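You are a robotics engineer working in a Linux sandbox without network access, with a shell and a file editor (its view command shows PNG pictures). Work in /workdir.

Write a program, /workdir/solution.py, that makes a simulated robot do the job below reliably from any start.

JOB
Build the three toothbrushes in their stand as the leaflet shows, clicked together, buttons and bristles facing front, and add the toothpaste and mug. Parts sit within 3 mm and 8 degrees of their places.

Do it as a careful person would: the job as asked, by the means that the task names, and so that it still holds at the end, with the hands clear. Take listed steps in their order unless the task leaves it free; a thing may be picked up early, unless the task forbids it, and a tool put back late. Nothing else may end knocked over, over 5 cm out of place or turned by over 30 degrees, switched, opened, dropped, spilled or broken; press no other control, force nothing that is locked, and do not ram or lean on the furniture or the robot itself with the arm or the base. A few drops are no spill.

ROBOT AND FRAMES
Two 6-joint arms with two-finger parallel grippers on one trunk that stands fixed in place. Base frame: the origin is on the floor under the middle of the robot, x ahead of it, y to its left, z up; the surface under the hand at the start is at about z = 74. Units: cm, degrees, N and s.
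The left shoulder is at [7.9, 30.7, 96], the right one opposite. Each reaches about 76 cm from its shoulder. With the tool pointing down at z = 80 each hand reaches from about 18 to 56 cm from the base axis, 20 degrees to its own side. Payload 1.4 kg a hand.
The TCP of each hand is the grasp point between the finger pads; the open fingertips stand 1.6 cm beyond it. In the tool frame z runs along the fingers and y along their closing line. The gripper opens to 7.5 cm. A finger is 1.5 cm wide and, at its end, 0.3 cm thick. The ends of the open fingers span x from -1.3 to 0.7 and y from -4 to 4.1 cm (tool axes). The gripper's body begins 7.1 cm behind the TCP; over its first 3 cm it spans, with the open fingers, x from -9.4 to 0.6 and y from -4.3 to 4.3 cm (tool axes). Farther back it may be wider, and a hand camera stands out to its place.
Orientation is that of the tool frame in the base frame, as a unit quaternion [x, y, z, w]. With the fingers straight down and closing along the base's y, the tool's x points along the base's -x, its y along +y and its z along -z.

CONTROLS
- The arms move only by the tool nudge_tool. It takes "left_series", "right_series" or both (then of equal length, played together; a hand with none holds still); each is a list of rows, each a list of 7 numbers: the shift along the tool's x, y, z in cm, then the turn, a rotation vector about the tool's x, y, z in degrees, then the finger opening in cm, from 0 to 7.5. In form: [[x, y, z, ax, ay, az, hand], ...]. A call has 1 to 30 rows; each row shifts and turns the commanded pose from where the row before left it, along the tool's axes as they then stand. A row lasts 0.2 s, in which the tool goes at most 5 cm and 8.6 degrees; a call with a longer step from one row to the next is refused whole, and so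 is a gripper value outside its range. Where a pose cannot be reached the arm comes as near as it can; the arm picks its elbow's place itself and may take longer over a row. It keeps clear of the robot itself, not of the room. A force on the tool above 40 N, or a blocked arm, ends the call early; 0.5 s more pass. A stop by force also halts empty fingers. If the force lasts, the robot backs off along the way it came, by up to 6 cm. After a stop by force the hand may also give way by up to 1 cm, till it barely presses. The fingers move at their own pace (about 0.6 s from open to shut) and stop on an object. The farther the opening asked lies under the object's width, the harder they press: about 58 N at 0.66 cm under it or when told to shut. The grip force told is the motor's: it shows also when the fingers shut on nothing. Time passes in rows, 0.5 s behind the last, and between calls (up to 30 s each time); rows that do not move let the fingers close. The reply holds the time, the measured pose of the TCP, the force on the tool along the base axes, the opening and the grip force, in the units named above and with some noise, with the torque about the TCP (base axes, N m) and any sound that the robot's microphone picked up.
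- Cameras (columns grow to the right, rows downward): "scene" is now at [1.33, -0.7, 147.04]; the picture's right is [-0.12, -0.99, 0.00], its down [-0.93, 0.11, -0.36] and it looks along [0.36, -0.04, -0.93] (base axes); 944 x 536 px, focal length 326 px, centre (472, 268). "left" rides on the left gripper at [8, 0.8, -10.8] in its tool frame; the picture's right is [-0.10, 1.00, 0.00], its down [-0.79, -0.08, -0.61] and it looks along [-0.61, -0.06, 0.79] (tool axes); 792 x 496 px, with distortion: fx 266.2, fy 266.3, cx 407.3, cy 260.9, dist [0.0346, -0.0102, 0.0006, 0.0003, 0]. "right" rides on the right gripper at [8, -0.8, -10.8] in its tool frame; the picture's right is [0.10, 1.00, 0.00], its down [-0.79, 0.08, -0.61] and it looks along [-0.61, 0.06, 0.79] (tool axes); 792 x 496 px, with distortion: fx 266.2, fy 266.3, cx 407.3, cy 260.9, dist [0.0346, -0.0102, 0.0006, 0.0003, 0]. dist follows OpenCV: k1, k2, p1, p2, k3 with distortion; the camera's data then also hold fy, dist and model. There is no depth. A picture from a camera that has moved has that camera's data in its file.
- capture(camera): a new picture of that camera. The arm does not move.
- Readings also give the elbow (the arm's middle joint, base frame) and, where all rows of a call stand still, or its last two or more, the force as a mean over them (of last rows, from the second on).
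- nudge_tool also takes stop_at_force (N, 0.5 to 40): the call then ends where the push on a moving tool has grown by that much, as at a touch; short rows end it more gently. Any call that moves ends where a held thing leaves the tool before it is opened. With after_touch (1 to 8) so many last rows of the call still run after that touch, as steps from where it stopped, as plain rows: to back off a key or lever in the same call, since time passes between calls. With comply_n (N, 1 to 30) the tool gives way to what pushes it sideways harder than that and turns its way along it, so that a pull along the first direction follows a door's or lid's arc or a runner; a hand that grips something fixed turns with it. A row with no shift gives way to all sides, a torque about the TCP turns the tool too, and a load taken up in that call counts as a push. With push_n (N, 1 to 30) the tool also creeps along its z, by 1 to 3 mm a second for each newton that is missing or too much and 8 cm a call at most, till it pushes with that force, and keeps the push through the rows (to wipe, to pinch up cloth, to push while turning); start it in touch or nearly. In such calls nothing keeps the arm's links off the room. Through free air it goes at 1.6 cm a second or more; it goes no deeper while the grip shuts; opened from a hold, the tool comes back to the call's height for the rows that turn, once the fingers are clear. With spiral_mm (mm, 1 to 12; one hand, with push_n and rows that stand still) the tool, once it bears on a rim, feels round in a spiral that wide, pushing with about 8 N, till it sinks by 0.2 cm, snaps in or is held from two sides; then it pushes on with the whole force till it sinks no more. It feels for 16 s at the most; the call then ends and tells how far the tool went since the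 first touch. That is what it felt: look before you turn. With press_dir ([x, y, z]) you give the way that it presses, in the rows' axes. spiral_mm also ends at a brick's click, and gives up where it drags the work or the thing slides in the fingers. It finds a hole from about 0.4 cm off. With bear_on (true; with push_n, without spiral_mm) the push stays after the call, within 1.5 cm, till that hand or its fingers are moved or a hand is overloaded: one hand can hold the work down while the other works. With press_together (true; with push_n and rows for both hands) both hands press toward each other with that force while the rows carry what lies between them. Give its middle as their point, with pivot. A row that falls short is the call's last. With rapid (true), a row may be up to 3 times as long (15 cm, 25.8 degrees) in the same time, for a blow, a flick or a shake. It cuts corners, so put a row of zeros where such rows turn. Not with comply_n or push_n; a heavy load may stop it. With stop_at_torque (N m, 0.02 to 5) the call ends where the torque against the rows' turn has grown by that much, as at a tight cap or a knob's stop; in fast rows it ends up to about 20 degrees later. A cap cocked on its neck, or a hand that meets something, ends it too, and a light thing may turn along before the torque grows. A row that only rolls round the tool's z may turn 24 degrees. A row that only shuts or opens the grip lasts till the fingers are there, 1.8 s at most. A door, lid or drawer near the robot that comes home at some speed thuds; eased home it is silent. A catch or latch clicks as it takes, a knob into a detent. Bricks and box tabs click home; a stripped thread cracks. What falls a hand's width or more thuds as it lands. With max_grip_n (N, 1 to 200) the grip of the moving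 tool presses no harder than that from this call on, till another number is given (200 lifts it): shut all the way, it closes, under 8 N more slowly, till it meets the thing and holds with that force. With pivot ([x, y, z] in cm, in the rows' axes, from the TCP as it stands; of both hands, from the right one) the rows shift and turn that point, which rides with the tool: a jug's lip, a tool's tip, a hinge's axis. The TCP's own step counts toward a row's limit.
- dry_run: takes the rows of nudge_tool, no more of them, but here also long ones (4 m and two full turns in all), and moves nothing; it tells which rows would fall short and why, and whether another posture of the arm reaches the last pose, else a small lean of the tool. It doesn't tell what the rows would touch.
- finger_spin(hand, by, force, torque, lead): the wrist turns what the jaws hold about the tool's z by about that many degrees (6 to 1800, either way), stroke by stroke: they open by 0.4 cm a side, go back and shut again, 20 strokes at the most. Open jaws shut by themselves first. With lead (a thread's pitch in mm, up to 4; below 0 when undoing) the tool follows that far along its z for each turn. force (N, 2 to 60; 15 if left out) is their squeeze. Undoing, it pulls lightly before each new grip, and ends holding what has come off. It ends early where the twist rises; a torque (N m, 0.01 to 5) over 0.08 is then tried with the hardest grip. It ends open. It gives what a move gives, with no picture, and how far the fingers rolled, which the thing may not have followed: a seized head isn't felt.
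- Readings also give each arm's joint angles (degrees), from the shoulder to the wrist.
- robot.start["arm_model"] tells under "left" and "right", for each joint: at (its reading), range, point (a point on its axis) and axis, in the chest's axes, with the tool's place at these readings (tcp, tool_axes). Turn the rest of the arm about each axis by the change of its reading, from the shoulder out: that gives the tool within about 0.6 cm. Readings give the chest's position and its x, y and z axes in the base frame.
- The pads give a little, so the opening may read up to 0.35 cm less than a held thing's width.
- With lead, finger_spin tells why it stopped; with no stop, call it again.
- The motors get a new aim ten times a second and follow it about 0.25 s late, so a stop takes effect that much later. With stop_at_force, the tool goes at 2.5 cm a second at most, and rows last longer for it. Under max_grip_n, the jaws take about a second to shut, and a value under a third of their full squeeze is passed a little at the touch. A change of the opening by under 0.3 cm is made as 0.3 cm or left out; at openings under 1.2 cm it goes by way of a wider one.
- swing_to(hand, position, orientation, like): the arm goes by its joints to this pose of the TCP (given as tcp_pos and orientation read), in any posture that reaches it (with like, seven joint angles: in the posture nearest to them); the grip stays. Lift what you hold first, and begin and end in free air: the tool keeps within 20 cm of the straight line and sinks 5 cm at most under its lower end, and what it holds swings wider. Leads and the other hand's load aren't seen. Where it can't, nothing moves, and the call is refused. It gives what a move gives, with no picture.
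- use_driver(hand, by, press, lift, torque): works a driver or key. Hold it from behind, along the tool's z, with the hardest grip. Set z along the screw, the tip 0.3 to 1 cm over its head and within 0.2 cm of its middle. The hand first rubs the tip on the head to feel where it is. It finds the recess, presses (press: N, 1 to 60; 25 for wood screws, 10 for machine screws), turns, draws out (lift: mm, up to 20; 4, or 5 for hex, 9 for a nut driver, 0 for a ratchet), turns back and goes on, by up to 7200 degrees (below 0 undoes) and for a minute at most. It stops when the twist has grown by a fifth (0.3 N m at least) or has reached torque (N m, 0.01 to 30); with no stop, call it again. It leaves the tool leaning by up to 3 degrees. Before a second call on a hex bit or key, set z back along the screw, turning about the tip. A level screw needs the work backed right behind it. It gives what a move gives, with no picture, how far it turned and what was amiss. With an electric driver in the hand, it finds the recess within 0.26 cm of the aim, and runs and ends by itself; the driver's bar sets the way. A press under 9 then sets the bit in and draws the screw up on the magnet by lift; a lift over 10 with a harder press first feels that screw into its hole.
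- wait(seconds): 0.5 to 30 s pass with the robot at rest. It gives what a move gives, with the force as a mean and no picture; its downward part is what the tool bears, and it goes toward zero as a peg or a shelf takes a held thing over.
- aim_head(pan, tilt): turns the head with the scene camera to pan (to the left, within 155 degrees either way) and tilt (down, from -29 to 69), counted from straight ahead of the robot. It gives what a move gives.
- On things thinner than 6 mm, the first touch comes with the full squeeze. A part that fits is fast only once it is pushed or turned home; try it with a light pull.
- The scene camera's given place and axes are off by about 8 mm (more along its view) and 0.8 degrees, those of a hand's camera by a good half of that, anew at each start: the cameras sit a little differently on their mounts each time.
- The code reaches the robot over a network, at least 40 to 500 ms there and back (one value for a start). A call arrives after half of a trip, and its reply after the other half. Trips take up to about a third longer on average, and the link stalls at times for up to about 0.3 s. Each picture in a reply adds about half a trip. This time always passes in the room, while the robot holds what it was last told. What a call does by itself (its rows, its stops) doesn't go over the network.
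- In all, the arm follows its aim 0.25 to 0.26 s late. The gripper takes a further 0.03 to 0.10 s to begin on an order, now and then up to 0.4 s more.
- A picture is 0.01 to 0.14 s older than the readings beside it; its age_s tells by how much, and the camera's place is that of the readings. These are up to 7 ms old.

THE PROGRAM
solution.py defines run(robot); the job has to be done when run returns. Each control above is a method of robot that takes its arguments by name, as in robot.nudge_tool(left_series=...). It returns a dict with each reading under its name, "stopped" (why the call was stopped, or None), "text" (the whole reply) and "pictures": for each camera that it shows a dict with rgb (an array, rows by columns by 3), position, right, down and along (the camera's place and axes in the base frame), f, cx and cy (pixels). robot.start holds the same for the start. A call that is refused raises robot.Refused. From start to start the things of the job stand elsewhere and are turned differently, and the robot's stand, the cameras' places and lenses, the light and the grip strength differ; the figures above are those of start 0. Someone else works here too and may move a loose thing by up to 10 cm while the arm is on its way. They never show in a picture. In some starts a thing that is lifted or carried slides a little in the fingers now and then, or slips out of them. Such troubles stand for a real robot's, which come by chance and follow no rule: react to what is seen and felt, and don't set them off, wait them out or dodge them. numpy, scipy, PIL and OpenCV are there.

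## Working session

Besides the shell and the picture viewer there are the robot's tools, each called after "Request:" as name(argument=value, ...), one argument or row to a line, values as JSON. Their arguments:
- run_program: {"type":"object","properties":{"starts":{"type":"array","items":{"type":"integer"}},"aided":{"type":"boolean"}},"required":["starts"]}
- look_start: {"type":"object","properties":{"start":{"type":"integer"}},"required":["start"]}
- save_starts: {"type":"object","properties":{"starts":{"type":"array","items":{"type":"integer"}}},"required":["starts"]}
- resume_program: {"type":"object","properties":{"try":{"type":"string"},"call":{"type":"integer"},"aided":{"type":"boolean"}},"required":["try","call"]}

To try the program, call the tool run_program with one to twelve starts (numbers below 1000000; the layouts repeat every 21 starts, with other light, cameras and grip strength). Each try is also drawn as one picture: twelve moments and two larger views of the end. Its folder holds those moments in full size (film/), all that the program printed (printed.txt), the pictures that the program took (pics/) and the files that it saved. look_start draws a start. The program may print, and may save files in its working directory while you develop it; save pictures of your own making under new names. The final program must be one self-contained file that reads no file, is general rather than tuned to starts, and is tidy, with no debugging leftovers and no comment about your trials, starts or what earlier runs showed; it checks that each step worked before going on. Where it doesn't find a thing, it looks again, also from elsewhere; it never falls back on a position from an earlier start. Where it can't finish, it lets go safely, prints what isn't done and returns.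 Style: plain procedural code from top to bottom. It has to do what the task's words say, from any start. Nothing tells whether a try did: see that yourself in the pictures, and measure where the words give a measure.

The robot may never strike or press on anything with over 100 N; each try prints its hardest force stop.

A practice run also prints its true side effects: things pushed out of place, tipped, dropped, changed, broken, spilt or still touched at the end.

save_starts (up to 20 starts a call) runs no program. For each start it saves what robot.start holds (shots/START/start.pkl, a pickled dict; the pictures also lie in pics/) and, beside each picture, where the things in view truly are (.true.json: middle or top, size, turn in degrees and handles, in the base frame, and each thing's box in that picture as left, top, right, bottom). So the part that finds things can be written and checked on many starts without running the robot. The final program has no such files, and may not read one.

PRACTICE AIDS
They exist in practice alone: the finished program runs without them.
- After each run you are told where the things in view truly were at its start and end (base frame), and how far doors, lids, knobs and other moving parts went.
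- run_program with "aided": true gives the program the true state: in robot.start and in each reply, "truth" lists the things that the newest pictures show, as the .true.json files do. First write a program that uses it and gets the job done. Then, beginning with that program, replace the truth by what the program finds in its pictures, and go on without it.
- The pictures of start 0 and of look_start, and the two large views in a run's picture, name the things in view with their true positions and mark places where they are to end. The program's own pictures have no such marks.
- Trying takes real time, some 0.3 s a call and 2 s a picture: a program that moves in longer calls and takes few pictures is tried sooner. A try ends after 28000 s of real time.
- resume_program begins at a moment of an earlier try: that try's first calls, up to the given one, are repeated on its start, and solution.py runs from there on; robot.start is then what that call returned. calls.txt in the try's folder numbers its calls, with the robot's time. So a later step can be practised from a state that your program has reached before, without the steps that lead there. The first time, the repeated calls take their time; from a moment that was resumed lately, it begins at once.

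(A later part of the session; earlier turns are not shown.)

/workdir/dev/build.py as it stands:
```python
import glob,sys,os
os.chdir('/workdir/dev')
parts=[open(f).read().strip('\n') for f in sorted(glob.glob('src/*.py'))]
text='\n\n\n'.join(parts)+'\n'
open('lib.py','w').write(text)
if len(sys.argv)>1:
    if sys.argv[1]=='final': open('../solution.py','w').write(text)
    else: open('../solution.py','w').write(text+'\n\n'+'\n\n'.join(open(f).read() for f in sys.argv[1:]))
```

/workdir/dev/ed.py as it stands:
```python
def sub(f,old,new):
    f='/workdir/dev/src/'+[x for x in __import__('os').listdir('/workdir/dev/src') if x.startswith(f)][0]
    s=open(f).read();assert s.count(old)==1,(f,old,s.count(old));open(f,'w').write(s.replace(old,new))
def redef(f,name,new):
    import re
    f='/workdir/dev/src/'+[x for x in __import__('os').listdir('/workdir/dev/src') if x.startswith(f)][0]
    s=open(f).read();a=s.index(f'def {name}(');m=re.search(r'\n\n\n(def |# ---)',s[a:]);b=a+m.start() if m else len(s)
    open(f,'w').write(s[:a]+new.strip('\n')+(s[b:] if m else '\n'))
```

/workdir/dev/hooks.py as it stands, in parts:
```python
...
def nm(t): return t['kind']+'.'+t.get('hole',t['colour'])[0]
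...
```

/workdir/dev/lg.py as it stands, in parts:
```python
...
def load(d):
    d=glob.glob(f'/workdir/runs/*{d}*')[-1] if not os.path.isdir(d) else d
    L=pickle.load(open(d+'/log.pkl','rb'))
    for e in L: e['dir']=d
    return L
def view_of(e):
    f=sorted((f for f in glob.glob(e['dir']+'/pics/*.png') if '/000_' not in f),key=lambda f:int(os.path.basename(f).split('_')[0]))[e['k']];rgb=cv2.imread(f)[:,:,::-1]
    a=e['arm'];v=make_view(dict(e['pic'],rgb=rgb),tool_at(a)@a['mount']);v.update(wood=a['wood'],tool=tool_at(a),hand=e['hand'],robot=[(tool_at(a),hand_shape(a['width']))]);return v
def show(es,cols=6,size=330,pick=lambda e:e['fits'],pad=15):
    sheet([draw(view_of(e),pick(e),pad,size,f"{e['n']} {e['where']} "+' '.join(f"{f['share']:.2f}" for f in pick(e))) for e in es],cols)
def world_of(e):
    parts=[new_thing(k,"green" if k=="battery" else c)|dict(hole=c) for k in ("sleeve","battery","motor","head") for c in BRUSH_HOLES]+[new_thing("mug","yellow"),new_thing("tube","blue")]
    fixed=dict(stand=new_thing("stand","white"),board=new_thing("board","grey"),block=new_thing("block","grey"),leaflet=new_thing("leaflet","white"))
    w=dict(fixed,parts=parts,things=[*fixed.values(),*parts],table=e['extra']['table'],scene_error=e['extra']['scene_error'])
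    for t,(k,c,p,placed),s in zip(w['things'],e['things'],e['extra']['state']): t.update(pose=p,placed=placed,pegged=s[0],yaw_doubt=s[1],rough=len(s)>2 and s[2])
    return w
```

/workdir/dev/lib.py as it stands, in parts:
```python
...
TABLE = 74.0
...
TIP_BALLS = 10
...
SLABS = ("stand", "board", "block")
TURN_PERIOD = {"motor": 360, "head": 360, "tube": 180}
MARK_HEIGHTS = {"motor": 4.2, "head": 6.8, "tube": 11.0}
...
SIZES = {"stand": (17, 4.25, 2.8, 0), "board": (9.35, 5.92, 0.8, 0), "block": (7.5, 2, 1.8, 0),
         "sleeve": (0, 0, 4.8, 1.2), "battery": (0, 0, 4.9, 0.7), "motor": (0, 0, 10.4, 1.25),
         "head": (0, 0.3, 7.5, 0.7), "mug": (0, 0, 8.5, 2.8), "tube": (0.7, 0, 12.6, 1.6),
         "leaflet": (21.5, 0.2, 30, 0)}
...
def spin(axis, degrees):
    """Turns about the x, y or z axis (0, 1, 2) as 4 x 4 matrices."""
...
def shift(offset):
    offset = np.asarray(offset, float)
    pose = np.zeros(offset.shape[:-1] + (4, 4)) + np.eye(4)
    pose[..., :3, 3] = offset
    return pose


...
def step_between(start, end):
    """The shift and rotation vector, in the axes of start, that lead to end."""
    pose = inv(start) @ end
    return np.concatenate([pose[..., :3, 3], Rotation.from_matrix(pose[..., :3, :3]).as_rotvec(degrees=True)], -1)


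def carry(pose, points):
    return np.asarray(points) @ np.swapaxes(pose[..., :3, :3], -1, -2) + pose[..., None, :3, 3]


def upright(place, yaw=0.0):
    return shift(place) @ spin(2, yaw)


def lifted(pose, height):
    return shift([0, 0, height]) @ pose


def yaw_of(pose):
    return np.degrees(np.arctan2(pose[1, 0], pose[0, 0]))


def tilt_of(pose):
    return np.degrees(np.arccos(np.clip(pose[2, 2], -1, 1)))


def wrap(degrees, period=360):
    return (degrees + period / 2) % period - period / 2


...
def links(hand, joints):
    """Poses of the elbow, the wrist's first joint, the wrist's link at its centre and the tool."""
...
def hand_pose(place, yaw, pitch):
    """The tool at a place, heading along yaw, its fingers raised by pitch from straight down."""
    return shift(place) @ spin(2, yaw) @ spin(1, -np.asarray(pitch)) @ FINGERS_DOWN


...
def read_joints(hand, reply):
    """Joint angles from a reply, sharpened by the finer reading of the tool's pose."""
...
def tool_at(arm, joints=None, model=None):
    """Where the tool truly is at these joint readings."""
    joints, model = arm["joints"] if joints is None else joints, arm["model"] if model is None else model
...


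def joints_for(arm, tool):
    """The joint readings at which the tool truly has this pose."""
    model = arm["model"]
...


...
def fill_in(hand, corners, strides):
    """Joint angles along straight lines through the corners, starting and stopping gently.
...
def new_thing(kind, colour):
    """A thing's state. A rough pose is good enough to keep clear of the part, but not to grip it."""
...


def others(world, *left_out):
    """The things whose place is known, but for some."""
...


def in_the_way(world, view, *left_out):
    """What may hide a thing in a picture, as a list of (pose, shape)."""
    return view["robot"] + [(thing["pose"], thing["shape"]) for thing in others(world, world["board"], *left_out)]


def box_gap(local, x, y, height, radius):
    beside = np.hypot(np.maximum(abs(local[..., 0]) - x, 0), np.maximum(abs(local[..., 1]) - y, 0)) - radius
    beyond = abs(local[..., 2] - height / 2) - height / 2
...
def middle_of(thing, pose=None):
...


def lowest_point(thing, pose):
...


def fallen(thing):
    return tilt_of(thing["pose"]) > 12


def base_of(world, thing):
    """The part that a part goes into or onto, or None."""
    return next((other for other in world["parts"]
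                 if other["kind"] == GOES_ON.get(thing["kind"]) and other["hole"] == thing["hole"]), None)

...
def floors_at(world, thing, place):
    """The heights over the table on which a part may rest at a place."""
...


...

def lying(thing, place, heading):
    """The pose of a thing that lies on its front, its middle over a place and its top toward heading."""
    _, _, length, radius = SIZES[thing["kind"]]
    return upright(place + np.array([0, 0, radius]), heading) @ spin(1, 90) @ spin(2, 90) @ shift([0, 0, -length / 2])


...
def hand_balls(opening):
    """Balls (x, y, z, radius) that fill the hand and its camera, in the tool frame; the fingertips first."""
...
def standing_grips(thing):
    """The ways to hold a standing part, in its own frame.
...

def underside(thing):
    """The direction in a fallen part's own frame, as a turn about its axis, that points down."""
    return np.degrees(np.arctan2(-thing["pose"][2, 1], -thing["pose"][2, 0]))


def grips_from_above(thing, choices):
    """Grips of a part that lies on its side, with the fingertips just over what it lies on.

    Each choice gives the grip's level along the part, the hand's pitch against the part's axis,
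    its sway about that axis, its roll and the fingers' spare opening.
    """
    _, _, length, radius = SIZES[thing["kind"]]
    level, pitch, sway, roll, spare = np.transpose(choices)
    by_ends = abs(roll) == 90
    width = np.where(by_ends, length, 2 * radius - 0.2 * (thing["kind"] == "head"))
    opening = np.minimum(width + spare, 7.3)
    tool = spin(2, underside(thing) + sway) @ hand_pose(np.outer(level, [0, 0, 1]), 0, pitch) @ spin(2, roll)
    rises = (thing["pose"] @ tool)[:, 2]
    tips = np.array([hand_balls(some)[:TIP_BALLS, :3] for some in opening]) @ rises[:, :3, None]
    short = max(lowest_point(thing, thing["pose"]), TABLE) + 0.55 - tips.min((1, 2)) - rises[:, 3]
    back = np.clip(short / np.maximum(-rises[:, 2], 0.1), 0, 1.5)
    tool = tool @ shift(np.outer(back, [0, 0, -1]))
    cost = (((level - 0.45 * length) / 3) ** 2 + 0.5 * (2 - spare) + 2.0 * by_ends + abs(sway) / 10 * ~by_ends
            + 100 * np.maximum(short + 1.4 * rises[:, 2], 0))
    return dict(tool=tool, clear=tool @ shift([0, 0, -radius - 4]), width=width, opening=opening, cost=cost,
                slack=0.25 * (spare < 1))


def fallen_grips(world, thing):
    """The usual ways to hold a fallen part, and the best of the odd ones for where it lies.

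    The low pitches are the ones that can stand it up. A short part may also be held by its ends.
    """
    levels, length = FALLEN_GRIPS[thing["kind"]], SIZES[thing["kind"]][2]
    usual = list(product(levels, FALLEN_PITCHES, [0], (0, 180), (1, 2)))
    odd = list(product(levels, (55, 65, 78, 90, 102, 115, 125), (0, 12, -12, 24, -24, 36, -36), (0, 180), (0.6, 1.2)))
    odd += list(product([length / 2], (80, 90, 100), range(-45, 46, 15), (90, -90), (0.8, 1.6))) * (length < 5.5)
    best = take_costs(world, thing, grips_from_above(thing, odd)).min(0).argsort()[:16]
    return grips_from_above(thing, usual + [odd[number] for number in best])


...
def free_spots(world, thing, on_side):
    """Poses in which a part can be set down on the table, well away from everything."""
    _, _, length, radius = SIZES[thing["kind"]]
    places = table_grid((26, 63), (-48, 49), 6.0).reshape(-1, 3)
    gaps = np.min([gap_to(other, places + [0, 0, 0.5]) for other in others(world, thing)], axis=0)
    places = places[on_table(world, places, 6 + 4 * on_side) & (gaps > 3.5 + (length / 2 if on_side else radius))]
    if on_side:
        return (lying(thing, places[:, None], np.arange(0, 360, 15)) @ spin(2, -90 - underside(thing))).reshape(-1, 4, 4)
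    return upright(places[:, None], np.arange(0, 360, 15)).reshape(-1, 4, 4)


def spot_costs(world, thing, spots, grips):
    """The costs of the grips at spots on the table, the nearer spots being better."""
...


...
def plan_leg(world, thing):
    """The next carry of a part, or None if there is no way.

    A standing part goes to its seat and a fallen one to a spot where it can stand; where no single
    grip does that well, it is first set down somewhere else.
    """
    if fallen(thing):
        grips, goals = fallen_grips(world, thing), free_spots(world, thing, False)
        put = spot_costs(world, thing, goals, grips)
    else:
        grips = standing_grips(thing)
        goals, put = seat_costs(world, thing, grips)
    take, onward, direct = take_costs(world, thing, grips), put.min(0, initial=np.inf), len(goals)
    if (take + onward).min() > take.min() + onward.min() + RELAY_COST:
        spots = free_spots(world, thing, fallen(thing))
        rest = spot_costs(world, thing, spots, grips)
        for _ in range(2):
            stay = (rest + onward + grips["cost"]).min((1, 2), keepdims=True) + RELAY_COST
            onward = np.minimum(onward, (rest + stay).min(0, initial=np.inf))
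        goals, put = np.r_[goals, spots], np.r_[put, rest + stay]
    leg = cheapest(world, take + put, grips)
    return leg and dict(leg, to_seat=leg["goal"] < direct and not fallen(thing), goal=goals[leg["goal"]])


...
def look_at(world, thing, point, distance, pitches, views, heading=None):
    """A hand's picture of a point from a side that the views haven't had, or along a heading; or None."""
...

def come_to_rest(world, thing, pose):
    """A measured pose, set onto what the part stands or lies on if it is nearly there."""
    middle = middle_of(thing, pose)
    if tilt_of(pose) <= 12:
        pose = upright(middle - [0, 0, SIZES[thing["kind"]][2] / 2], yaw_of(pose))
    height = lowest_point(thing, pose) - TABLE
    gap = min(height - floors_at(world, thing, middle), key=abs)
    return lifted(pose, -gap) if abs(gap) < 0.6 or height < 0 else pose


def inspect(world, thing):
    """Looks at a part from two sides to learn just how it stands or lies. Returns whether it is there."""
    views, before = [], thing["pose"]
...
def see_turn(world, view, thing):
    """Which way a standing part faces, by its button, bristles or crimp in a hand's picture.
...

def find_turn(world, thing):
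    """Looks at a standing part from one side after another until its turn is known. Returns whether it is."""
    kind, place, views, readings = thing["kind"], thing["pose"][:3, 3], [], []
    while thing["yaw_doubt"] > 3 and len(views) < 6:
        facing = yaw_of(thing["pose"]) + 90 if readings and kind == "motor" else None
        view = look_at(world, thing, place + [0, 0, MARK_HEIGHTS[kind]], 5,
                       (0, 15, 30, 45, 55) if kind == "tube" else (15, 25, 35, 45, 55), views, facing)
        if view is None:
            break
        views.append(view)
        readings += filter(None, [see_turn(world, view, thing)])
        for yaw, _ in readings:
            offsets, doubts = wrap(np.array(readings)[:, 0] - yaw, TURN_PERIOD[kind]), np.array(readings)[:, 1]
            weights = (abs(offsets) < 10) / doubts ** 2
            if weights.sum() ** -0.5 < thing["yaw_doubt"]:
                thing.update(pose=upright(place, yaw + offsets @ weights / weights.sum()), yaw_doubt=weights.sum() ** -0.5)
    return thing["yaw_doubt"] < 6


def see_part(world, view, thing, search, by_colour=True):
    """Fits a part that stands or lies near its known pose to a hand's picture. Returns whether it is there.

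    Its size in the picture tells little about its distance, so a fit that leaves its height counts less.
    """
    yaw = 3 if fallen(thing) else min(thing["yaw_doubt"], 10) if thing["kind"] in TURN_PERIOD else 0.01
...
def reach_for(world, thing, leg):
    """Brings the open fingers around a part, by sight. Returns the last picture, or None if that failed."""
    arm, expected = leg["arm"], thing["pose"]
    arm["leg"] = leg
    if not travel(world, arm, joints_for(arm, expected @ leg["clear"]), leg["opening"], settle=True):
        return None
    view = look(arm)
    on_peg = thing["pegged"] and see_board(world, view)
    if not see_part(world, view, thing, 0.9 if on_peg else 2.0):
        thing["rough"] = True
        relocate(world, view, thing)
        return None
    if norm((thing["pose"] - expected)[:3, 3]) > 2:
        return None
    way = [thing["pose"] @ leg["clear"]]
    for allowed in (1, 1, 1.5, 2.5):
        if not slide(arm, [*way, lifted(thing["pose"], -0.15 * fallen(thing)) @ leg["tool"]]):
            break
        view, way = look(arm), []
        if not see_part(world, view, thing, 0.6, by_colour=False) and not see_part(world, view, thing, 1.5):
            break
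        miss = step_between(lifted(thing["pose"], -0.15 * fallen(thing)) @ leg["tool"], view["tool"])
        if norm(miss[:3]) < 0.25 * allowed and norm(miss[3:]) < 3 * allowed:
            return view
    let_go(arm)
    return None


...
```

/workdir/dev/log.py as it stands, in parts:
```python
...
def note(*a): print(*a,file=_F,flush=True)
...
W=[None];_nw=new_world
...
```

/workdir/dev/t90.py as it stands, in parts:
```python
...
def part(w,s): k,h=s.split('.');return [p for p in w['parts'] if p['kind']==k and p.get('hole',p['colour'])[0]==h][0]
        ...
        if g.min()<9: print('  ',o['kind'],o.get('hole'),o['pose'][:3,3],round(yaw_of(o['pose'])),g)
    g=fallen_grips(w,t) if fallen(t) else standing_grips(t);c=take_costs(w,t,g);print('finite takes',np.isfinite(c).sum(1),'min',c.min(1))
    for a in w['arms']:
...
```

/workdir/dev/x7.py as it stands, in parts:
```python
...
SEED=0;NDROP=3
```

View /workdir/dev/a.png

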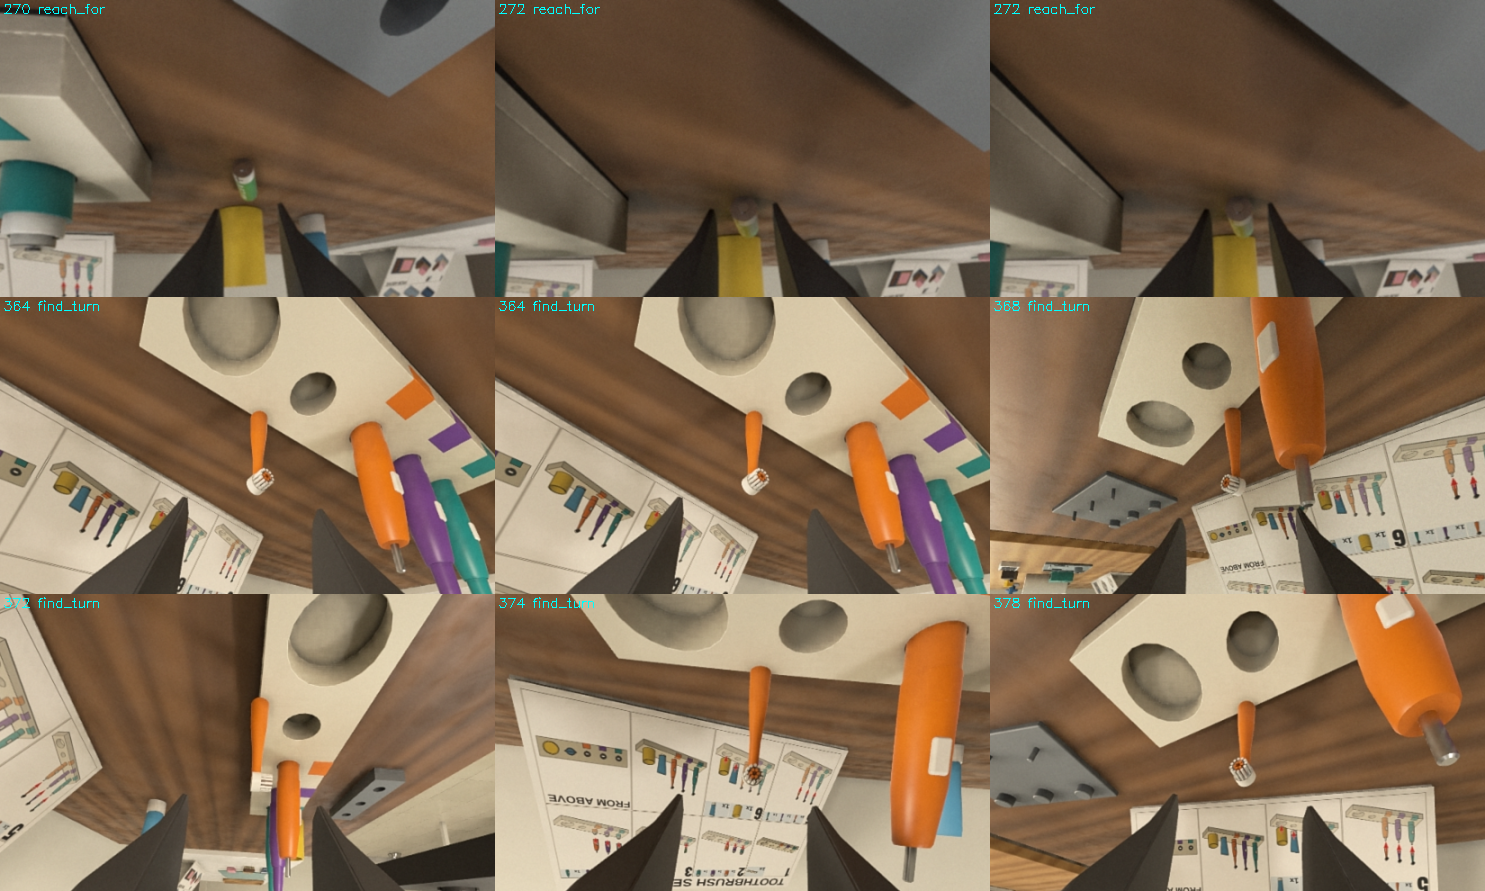

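```bash
cd /workdir/dev; cat src/30_vision.py | sed -n '60,220p'; cat t83.py
```

```text
    """From 0 to 1, how well picture values fit a named colour."""
    level = np.log((rgb + 4) / wood)
    red = level[..., 0] - level[..., 1] + WOOD_TINT[0]
    blue = level[..., 2] - level[..., 1] + WOOD_TINT[1]
    strength, light = np.hypot(red, blue), level[..., 1]
    if colour in HUES:
        hue, stray, least = HUES[colour]
        off = abs(wrap(np.degrees(np.arctan2(blue, red)) - hue))
        least = least * (1 - 0.55 * ramp(rgb.max(-1), 215, 255))
        return ramp(off, stray * 1.3, stray * 0.7) * ramp(strength, least * 0.8, least * 1.25) * ramp(light, -1.6, -1.1)
    plain = ramp(strength, 0.36, 0.2)
    if colour == "white":
        return plain * ramp(light, -0.3, 0.7)
    if colour == "grey":
        return ramp(np.hypot(red + 0.06, blue - 0.06), 0.22, 0.1) * ramp(light, -0.8, -0.4) * ramp(light, 0.9, 0.6)
    if colour == "steel":
        return plain * ramp(light, 0.8, 0.3)
    if colour == "black":
        return ramp(strength, 0.4, 0.22) * ramp(light, 0.5, -0.1)
    if colour == "wood":
        return ramp(np.hypot(red - WOOD_TINT[0], (blue - WOOD_TINT[1]) / 2), 0.17, 0.11)
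    return ramp(light, 1.15, -0.35) * 1.5


# ---------------------------------------------------------------- fitting shapes to pictures

def hidden(eye, points, blockers):
    """Which points lie behind or in one of the blockers, a list of (pose, shape)."""
    covered = np.zeros(len(points), bool)
    for pose, shape in blockers:
        start = carry(inv(pose), [eye])[0]
        rays = carry(inv(pose), points) - start
        lengths = norm(rays, axis=1)
        rays = rays / lengths[:, None]
        for piece in shape:
            near = np.flatnonzero(~covered & (norm(np.cross(rays, piece["middle"] - start), axis=1) < piece["size"]))
            if len(near):
                rate = rays[near] @ piece["planes"][:, :3].T + 1e-12
                depth = -(piece["planes"] @ [*start, 1]) / rate
                enter, leave = np.where(rate < 0, depth, 0).max(1), np.where(rate > 0, depth, np.inf).min(1)
                covered[near] = (enter < leave - 1e-4) & (enter < lengths[near] - 0.06)
    return covered


def outline(view, shape, pose, blockers=(), spacing=2.5):
    """Points on the visible outlines of a shape, in its own frame, with their outward directions.

    Their weights let the short ends of a part count beside its long sides.
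    """
    eye = carry(inv(pose), [view["pose"][:3, 3]])[0]
    points, outward, colours = [], [], []
    for piece in shape:
        facing = piece["sides"] @ [*eye, 1] > 0
        edges = piece["edges"][facing[:, 0] != facing[:, 1]]
        if not piece["traced"] or not len(edges):
            continue
        ends = unit(edges - eye)
        marks = np.r_[0, np.cumsum(norm(ends[:, 1] - ends[:, 0], axis=1))]
        count = int(np.clip(marks[-1] * view["focal"][0] / spacing, 8, 140))
        number_of, share = np.divmod(np.interp((np.arange(count) + 0.5) * marks[-1] / count, marks,
                                               np.arange(len(marks))), 1)
        start, end = edges[number_of.astype(int)].transpose(1, 0, 2)
        across = unit(np.cross(start - eye, end - eye))
        points.append(start + share[:, None] * (end - start))
        outward.append(across * np.sign(across @ (eye - piece["middle"]))[:, None])
        colours += [piece["colour"]] * count
    points, outward = np.concatenate(points), np.concatenate(outward)
    placed = carry(pose, points)
    pixels = project(view, placed)
    normals = unit(project(view, carry(pose, points + 0.01 * outward)) - pixels)
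    seen = in_picture(view, pixels) & ~hidden(view["pose"][:3, 3], placed, [(pose, shape)])
    margin = 2 * outward * norm(points - eye, axis=1, keepdims=True) / view["focal"][0]
    for side in (1, -1):
        seen[seen] = ~hidden(view["pose"][:3, 3], carry(pose, (points + side * margin)[seen]), blockers)
    colours, beyond = np.array(colours), eye + 3 * (points + margin - eye)
    for colour in set(colours):
        chosen = seen & (colours == colour)
        alike = [piece for piece in shape if piece["colour"] == colour]
        seen[chosen] = ~hidden(eye, beyond[chosen], [(np.eye(4), alike)])
    weights = (np.maximum(normals[seen] @ normals[seen].T, 0) ** 6).sum(1) ** -0.6
    return dict(points=points[seen], pixels=pixels[seen], normals=normals[seen], colours=colours[seen],
                weights=weights / weights.sum())


def sweep(view, line, reach, stride=1, gap=1.5):
    """The shift in pixels that best lays an outline on the picture, and how well it then fits."""
    steps = np.arange(-reach, reach + 1, stride)
    corner = np.floor(line["pixels"].min(0) - reach - gap - 2).astype(int)
    width, height = np.ceil(line["pixels"].max(0) + reach + gap + 3).astype(int) - corner
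    patch = sample(view["rgb"], np.stack(np.meshgrid(np.arange(width), np.arange(height)), -1) + corner)
    charts = {colour: likeness(patch, colour, view["wood"]) for colour in set(line["colours"])}
    total = np.zeros((len(steps), len(steps)))
    for pixel, normal, colour, weight in zip(line["pixels"] - corner, line["normals"], line["colours"], line["weights"]):
        inner, outer = (charts[colour][y - reach:y + reach + 1:stride, x - reach:x + reach + 1:stride]
                        for x, y in np.round([pixel - gap * normal, pixel + gap * normal]).astype(int))
        total += weight * np.maximum(inner - outer, -0.15)
    row, column = np.unravel_index(total.argmax(), total.shape)
    return steps[[column, row]], total.max()


def find_edges(view, line, reach):
    """For each outline point, how far out along its normal its colour ends, and how clearly."""
    steps = np.arange(-reach - 3, reach + 3.01, 0.5)
    grid = line["pixels"][:, None] + steps[:, None] * line["normals"][:, None]
    along = line["normals"][:, None, ::-1] * [0.7, -0.7]
    rgb = sum(sample(view["rgb"], grid + k * along) for k in (-1, 0, 1)) / 3
    member = np.zeros(rgb.shape[:2])
    for colour in set(line["colours"]):
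        chosen = line["colours"] == colour
        member[chosen] = likeness(rgb[chosen], colour, view["wood"])
    level = np.log(rgb + 12)
    sharp = ramp(norm(level[:, 4:-8] - level[:, 8:-4], axis=-1), 0.05, 0.3)
    fall = sharp * (0.3 + 0.7 * np.maximum(member[:, 3:-9] - member[:, 9:-3], -0.1))
    best = (fall * np.exp(-0.5 * (steps[6:-6] / (reach + 1)) ** 2)).argmax(1)
    rows = np.arange(len(best))[:, None]
    window = ((rgb[rows, best[:, None] + np.arange(13)] + 4) / 255) ** 2.2
    contrast = window[:, :3].mean(1) - window[:, -3:].mean(1)
    slope = np.einsum("nsc,nc->ns", window[:, :-2] - window[:, 2:], contrast)
    slope = np.maximum(slope - 0.25 * slope.max(1, keepdims=True), 0) + 1e-12
    offsets = steps[6 + best] + slope @ np.arange(-2.5, 2.6, 0.5) / slope.sum(1)
    return offsets, fall[rows[:, 0], best]


def fit(view, shape, pose, spread, search=0.0, blockers=(), frame=None):
    """Moves a shape until its outline lies on the picture's edges.

    spread gives how far it may shift and turn along the axes of frame (its own, if None);
    search is how far off (cm) it may be at first. Returns the pose, the share of the outline
    that was found, the number of points found and how firmly they fix the pose.
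    """
    frame = pose if frame is None else frame
    rider, step, prior = inv(frame) @ pose, np.zeros(7), np.r_[spread, EDGE_BLUR] ** -2
    scale = view["focal"][0] / norm(carry(pose, [shape[0]["middle"]])[0] - view["pose"][:3, 3])
    wide = int(np.clip(search * scale, 0, 70))
    reaches = [reach for reach in (14, 9, 6) if reach < 0.2 * wide * shape[0]["size"] ** 0.4] + [4, 3, 2, 1.5]
    for reach in ([0] if wide > 2 else []) + reaches:
        line = outline(view, shape, frame @ motion(step[:6]) @ rider, blockers)
        if len(line["points"]) < 8:
            return dict(pose=pose, share=0.0, count=0)
        if reach:
            offsets, clear = find_edges(view, line, reach)
        else:
            offsets = line["normals"] @ sweep(view, line, wide, 1 + wide // 25, 1.5 + wide / 25)[0]
            clear = np.ones(len(offsets))
        edges = line["pixels"] + offsets[:, None] * line["normals"]
        trust = ramp(clear, 0.1, 0.35) * line["weights"] * min(len(offsets), 25) / 0.3 ** 2
        for _ in range(4):
            misses, rows = slopes(lambda s: s[6] + ((project(view, carry(frame @ motion(s[:6]) @ rider, line["points"]))
                                                     - edges) * line["normals"]).sum(1), step)
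            weights = trust / (1 + (misses / (reach / 3 if reach else 99)) ** 2)
            firm = rows.T @ (rows * weights[:, None])
            step = step - np.linalg.solve(firm + np.diag(prior), rows.T @ (weights * misses) + prior * step)
    found = (abs(misses) < 0.9) & (clear > 0.15)
    firm = firm[:6, :6] - np.outer(firm[6, :6], firm[6, :6]) / (firm[6, 6] + prior[6])
    return dict(pose=frame @ motion(step[:6]) @ rider, share=line["weights"] @ found, count=found.sum(), firm=firm,
                line=line, found=found, blur=step[6])


def narrowed(spread, seen):
    """What is left of a spread after a fit."""
    return np.sqrt(np.diag(inv(seen["firm"] + np.diag(spread ** -2))))
from lg import *
L=load(sys.argv[1]);ns=list(map(int,sys.argv[2:]))
show([e for e in L if e['n'] in ns],4,380,lambda e:e['fits'][-1:],40)
```

```bash
cd /workdir/dev; python3 - <<'E'
from lg import *
L=load('039_start131');es=[e for e in L if e['where']=='find_turn' and 360<e['n']<380]
show(es,6,250,lambda e:e['fits'][-1:],12)
E
```

```text
(no output)
```

View /workdir/dev/a.png

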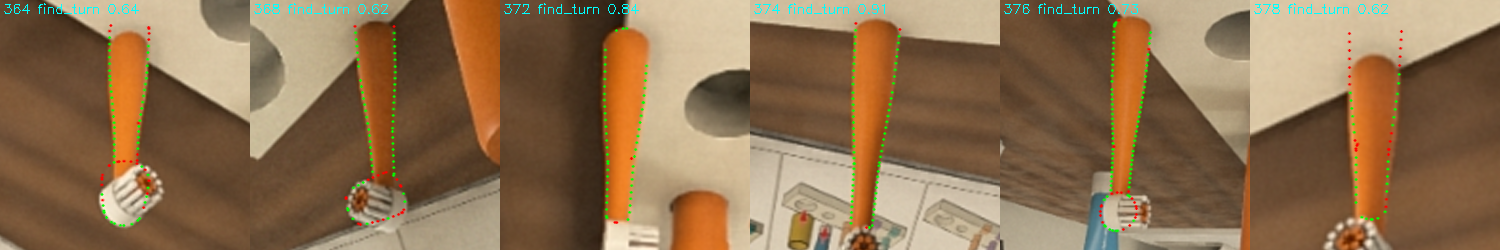

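```bash
cd /workdir/dev; python3 - <<'E'
from t90 import *
L=load('039_start128');d=L[0]['dir']
e=[e for e in L if e['n']==455][0];w=world_of(e)
print(w['table'],[(o['kind'],o['pose'][:2,3]) for o in others(w) if o['kind'] in('block','tube','mug','leaflet')],tool_at(e['arm'])[:3])
fs=sorted(glob.glob(d+'/pics/*scene.png'),key=lambda f:int(os.path.basename(f).split('_')[0]))
k=[f for f in sorted(glob.glob(d+'/pics/*.png'),key=lambda f:int(os.path.basename(f).split('_')[0])) if '/000_' not in f][e['k']];n=int(os.path.basename(k).split('_')[0])
fs=[f for f in fs if int(os.path.basename(f).split('_')[0])>n][:3];print(fs)
cv2.imwrite('a.png',np.hstack([cv2.imread(f)[60:480,130:620] for f in fs]))
E
sed -n '457,460p' /workdir/runs/039_start128/calls.txt; grep -n "TEXT" /workdir/runs/039_start128/notes.txt | tail -4
```

```text
[[ 32.  -64. ]
 [101.   64.5]] [('block', array([41.59, 12.43])), ('leaflet', array([79., -2.])), ('mug', array([50.06, 11.61])), ('tube', array([38.89, 36.26]))] [[-0.74 -0.62  0.25 38.63]
 [-0.59  0.78  0.21 36.25]
 [-0.32  0.01 -0.95 87.56]]
['/workdir/runs/039_start128/pics/492_scene.png', '/workdir/runs/039_start128/pics/497_scene.png', '/workdir/runs/039_start128/pics/499_scene.png']
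457 1080.6 s nudge_tool
458 1082.0 s nudge_tool
459 1083.5 s nudge_tool
460 1085.5 s nudge_tool
238:   # 391 TEXT ['heard: snap', 'stopped in row 6 (left hand): the arm was blocked; the commanded pose is now the measured one']
255:   # 415 TEXT ['heard: snap', 'stopped in row 7 (left hand): the arm was blocked; the commanded pose is now the measured one']
257:   # 416 TEXT ["left hand out of reach, approached as far as the arm can: row 1 (row 1: the arm can't take that pose from this posture; short by 0.0 cm and 4.0 degrees)"]
283:   # 458 TEXT ['heard: thud, thud']
```

View /workdir/dev/a.png

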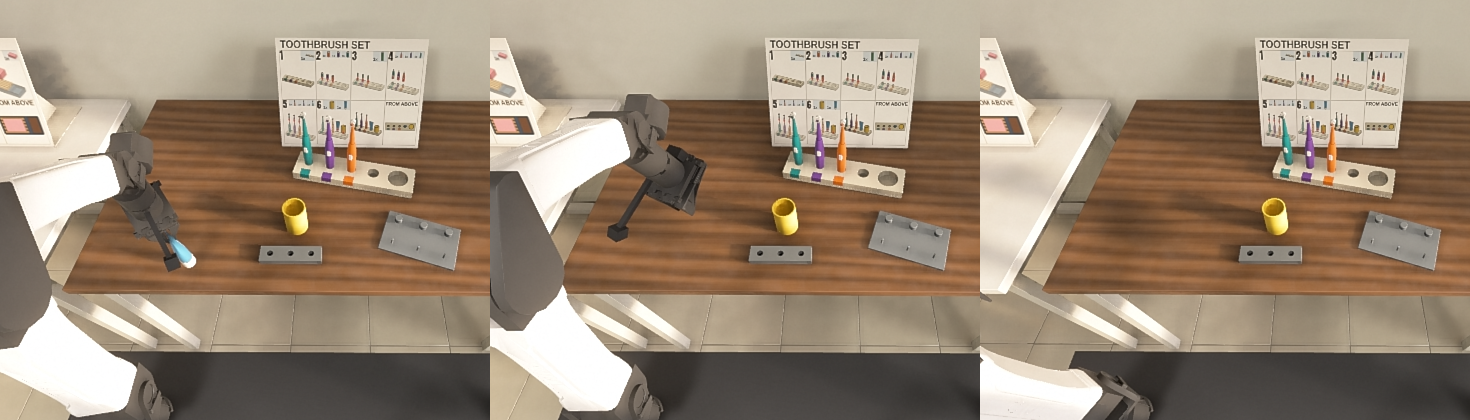

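```bash
cd /workdir/dev; cat > e.py <<'E'
from ed import *
redef('50','in_the_way','''
def in_the_way(world, view, *left_out):
    """What may hide some things in a picture, as a list of (pose, shape): not what they rest on."""
    low = min((lowest_point(thing, thing["pose"]) for thing in left_out if thing["pose"] is not None), default=TABLE)
    return view["robot"] + [(thing["pose"], thing["shape"]) for thing in others(world, world["board"], *left_out)
                            if thing["kind"] not in SLABS or TABLE + SIZES[thing["kind"]][2] > low + 0.3]
''')
sub('50','''def fallen(thing):
    return tilt_of(thing["pose"]) > 12
''','''def fallen(thing):
    """Whether a part leans or lies."""
    return tilt_of(thing["pose"]) > 12


def lies(thing):
    return tilt_of(thing["pose"]) > 45
''')
sub('50','''def lying(thing, place, heading):
    """The pose of a thing that lies on its front, its middle over a place and its top toward heading."""
    _, _, length, radius = SIZES[thing["kind"]]
    return upright(place + np.array([0, 0, radius]), heading) @ spin(1, 90) @ spin(2, 90) @ shift([0, 0, -length / 2])
''','''def underside(pose):
    """The direction in a fallen part's own frame, as a turn about its axis, that points down."""
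    return np.degrees(np.arctan2(-pose[2, 1], -pose[2, 0]))


def lying(thing, place, heading, side=-90):
    """The pose of a thing that lies on a side (its front), its middle over a place and its top toward heading."""
    _, _, length, radius = SIZES[thing["kind"]]
    return upright(place + np.array([0, 0, radius]), heading) @ spin(1, 90) @ spin(2, -side) @ shift([0, 0, -length / 2])
''')
sub('61','''def underside(thing):
    """The direction in a fallen part's own frame, as a turn about its axis, that points down."""
    return np.degrees(np.arctan2(-thing["pose"][2, 1], -thing["pose"][2, 0]))


''','')
sub('61','''        return (lying(thing, places[:, None], np.arange(0, 360, 15)) @ spin(2, -90 - underside(thing))).reshape(-1, 4, 4)''',
'''        return lying(thing, places[:, None], np.arange(0, 360, 15), underside(thing["pose"])).reshape(-1, 4, 4)''')
redef('61','grips_from_above','''
def grips_from_above(thing, choices):
    """Grips of a part that lies on its side, with the fingertips just over what it lies on or will lie on.

    Each choice gives the grip's level along the part, the hand's pitch against the part's axis,
    its sway about that axis, its roll and the fingers' spare opening.
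    """
    (_, _, length, radius), side = SIZES[thing["kind"]], underside(thing["pose"])
    level, pitch, sway, roll, spare = np.transpose(choices)
    by_ends = abs(roll) == 90
    width = np.where(by_ends, length, 2 * radius - 0.2 * (thing["kind"] == "head"))
    opening, back = np.minimum(width + spare, 7.3), 0
    tool = spin(2, side + sway) @ hand_pose(np.outer(level, [0, 0, 1]), 0, pitch) @ spin(2, roll)
    balls = np.array([hand_balls(some)[:TIP_BALLS, :3] for some in opening])
    for pose in (thing["pose"], lying(thing, [0, 0, TABLE], 0, side)):
        short = max(lowest_point(thing, pose), TABLE) + 0.55 - carry(pose @ tool, balls)[..., 2].min(1)
        back = np.maximum(back, short / np.maximum(-(pose @ tool)[:, 2, 2], 0.1))
    tool = tool @ shift(np.outer(np.minimum(back, 1.5), [0, 0, -1]))
    cost = (((level - 0.45 * length) / 3) ** 2 + 0.5 * (2 - spare) + np.where(by_ends, 2, abs(sway) / 10)
            + 100 * np.maximum(back - 1.4, 0))
    return dict(tool=tool, clear=tool @ shift([0, 0, -radius - 4]), width=width, opening=opening, cost=cost,
                slack=0.25 * (spare < 1))
''')
sub('61','def fallen_grips(world, thing):\n    """The usual ways to hold a fallen part,','def lying_grips(world, thing):\n    """The usual ways to hold a lying part,')
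sub('61','''    if fallen(thing):
        grips, goals = fallen_grips(world, thing), free_spots(world, thing, False)
        put = spot_costs(world, thing, goals, grips)
    else:
        grips = standing_grips(thing)
        goals, put''','''    grips = lying_grips(world, thing) if lies(thing) else standing_grips(thing)
    if fallen(thing):
        goals = free_spots(world, thing, False)
        put = spot_costs(world, thing, goals, grips)
    else:
        goals, put''')
sub('61','spots = free_spots(world, thing, fallen(thing))','spots = free_spots(world, thing, lies(thing))')
sub('80','free_spots(world, thing, fallen(thing))','free_spots(world, thing, lies(thing))')
redef('75','come_to_rest','''
def come_to_rest(world, thing, pose):
    """A measured pose, set upright or level and onto what the part rests on, as far as it is nearly so."""
    (_, _, length, radius), middle = SIZES[thing["kind"]], middle_of(thing, pose)
    if tilt_of(pose) <= 12:
        pose = upright(middle - [0, 0, length / 2], yaw_of(pose))
    elif abs(tilt_of(pose) - 90) < 8 and thing["kind"] not in ("head", "tube"):
        pose = lying(thing, middle - [0, 0, radius], np.degrees(np.arctan2(pose[1, 2], pose[0, 2])), underside(pose))
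    height = lowest_point(thing, pose) - TABLE
    gap = min(height - floors_at(world, thing, middle), key=abs)
    return lifted(pose, -gap) if abs(gap) < 0.6 or height < 0 else pose
''')
sub('80','''    """Brings the open fingers around a part, by sight. Returns the last picture, or None if that failed."""''',
'''    """Brings the open fingers around a part, by sight. Returns the last picture, or None if that failed.

    A lying part may be lost in the fingers' shadow; it is then taken to be where it was last seen.
    """''')
sub('80','''        if not see_part(world, view, thing, 0.6, by_colour=False) and not see_part(world, view, thing, 1.5):''',
'''        if not (see_part(world, view, thing, 0.6, by_colour=False) or see_part(world, view, thing, 1.5) or lies(thing)):''')
redef('75','find_turn','''
def find_turn(world, thing):
    """Looks at a standing part from one side after another until its turn is known. Returns whether it is.

    Readings that agree are averaged; those that don't count against them.
    """
    kind, place, views, readings = thing["kind"], thing["pose"][:3, 3], [], []
    while thing["yaw_doubt"] > 3 and len(views) < 6:
        facing = yaw_of(thing["pose"]) + 90 if readings and kind == "motor" else None
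        view = look_at(world, thing, place + [0, 0, MARK_HEIGHTS[kind]], 5,
                       (0, 15, 30, 45, 55) if kind == "tube" else (15, 25, 35, 45, 55), views, facing)
        if view is None:
            break
        views.append(view)
        readings += filter(None, [see_turn(world, view, thing)])
        if readings:
            yaws, weights = np.transpose(readings) ** [[1], [-2]]
            offsets = wrap(yaws - yaws[:, None], TURN_PERIOD[kind])
            votes = (abs(offsets) < 10) * weights
            best = votes.sum(1).argmax()
            thing.update(pose=upright(place, yaws[best] + np.average(offsets[best], weights=votes[best])),
                         yaw_doubt=max(2 * votes[best].sum() - weights.sum(), 1e-4) ** -0.5)
    return thing["yaw_doubt"] < 6
''')
E
python3 e.py; python3 build.py; sed -i 's/fallen_grips(w,t) if fallen(t)/lying_grips(w,t) if lies(t)/' t90.py; sed -i 's/fallen_grips/lying_grips/' t91.py; python3 t90.py 039_start130 297 motor.o | tail -1;  python3 t90.py 039_start121 273 motor.p | tail -7; python3 - <<'E'
from t90 import *
L=load('039_start131')
for e in L:
    if e['where']=='find_turn' and 360<e['n']<380:
        w=world_of(e);t=part(w,'head.o');r=see_turn(w,view_of(e),t);print(e['n'],r and (wrap(r[0]-yaw_of(w['stand']['pose'])),r[1]))
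t=new_thing('motor','teal');p=lying(t,[1,2,74],33,47);print(underside(p),tilt_of(p),middle_of(t,p),p[:3,2])
E
```

```text
('right', np.float64(17.20095832661294), array([ 32.  , -17.2 ,  75.25]))
   head orange [ 43.1  -22.94  74.77] -109 [8.63 8.45 8.32 8.32 8.97]
finite takes [ 2 94] min [8.53 0.02]
left room ok 6 best room 25.1
   best gaps [ 0.48  0.25 -0.44 -0.79 -0.82 -1.04]
right room ok 113 best room 48.5
   best gaps [4.04 4.02 3.84 3.74 3.65 3.46]
('right', np.float64(0.36909134160665785), array([ 50., -42.,  74.]))
364 (np.float64(-3.610836810324713), np.float64(3.801041237643714))
368 (np.float64(-7.633510583636394), np.float64(4.543756029534352))
372 None
374 None
376 (np.float64(-124.99059594989819), np.float64(4.308336212222374))
378 (np.float64(-3.1904338588933), np.float64(3.2537427433500254))
47.0 90.0 [ 1.    2.   75.25] [0.84 0.54 0.  ]
```

```bash
cd /workdir/dev; cat > e.py <<'E'
from ed import *
sub('75','''            yaws, weights = np.transpose(readings) ** [[1], [-2]]
            offsets = wrap(yaws - yaws[:, None], TURN_PERIOD[kind])
''','''            yaws, doubts = np.transpose(readings)
            offsets, weights = wrap(yaws - yaws[:, None], TURN_PERIOD[kind]), doubts ** -2
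''')
E
python3 e.py; cat > x11.py <<'E'
# ---- development: let go of parts on purpose during the lift
LDROP={};_slide=slide
def slide(arm,tools,stride=2.0,settle=True):
    w=W[0]
    if not LDROP and arm['load']:
        rng=np.random.default_rng(int(abs(w['robot'].start['left_tcp_pos'][1])*1000)+SEED);LDROP['rng']=rng
        for k in rng.choice(14,NLIFT,replace=False,p=np.r_[[.5]*6,[1.5]*6,1,1]/14): LDROP[id(w['parts'][k])]=1
    if arm['load'] and stride==1.0 and not settle and LDROP.pop(id(arm['load'][0]),0):
        t=arm['load'][0];aims=fill_in(arm['hand'],np.array([arm['aim'],joints_for(arm,tools[-1])+arm['lag']]),1.0)
        k=len(aims)-int(LDROP['rng'].integers(1,4))
        poses=links(arm['hand'],[arm['aim'],*aims,*[aims[-1]]*2])[3];wd=min(arm['width']+.5,7.5)
        r=arm['robot'].nudge_tool(**{arm['hand']+'_series':[[*step_between(a,b).tolist(),0.0 if i<k else wd] for i,(a,b) in enumerate(zip(poses,poses[1:]))]})
        arm.update(aim=aims[-1],joints=read_joints(arm['hand'],r),opening=wd,width=0.0)
        note('  DROPPED in lift',nm(t),'row',k);return False
    return _slide(arm,tools,stride,settle)
NLIFT=3;NDROP=1;SEED=1
E
python3 build.py log.py hooks.py x7.py x11.py; cp -r src src_040
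```

```text
(no output)
```

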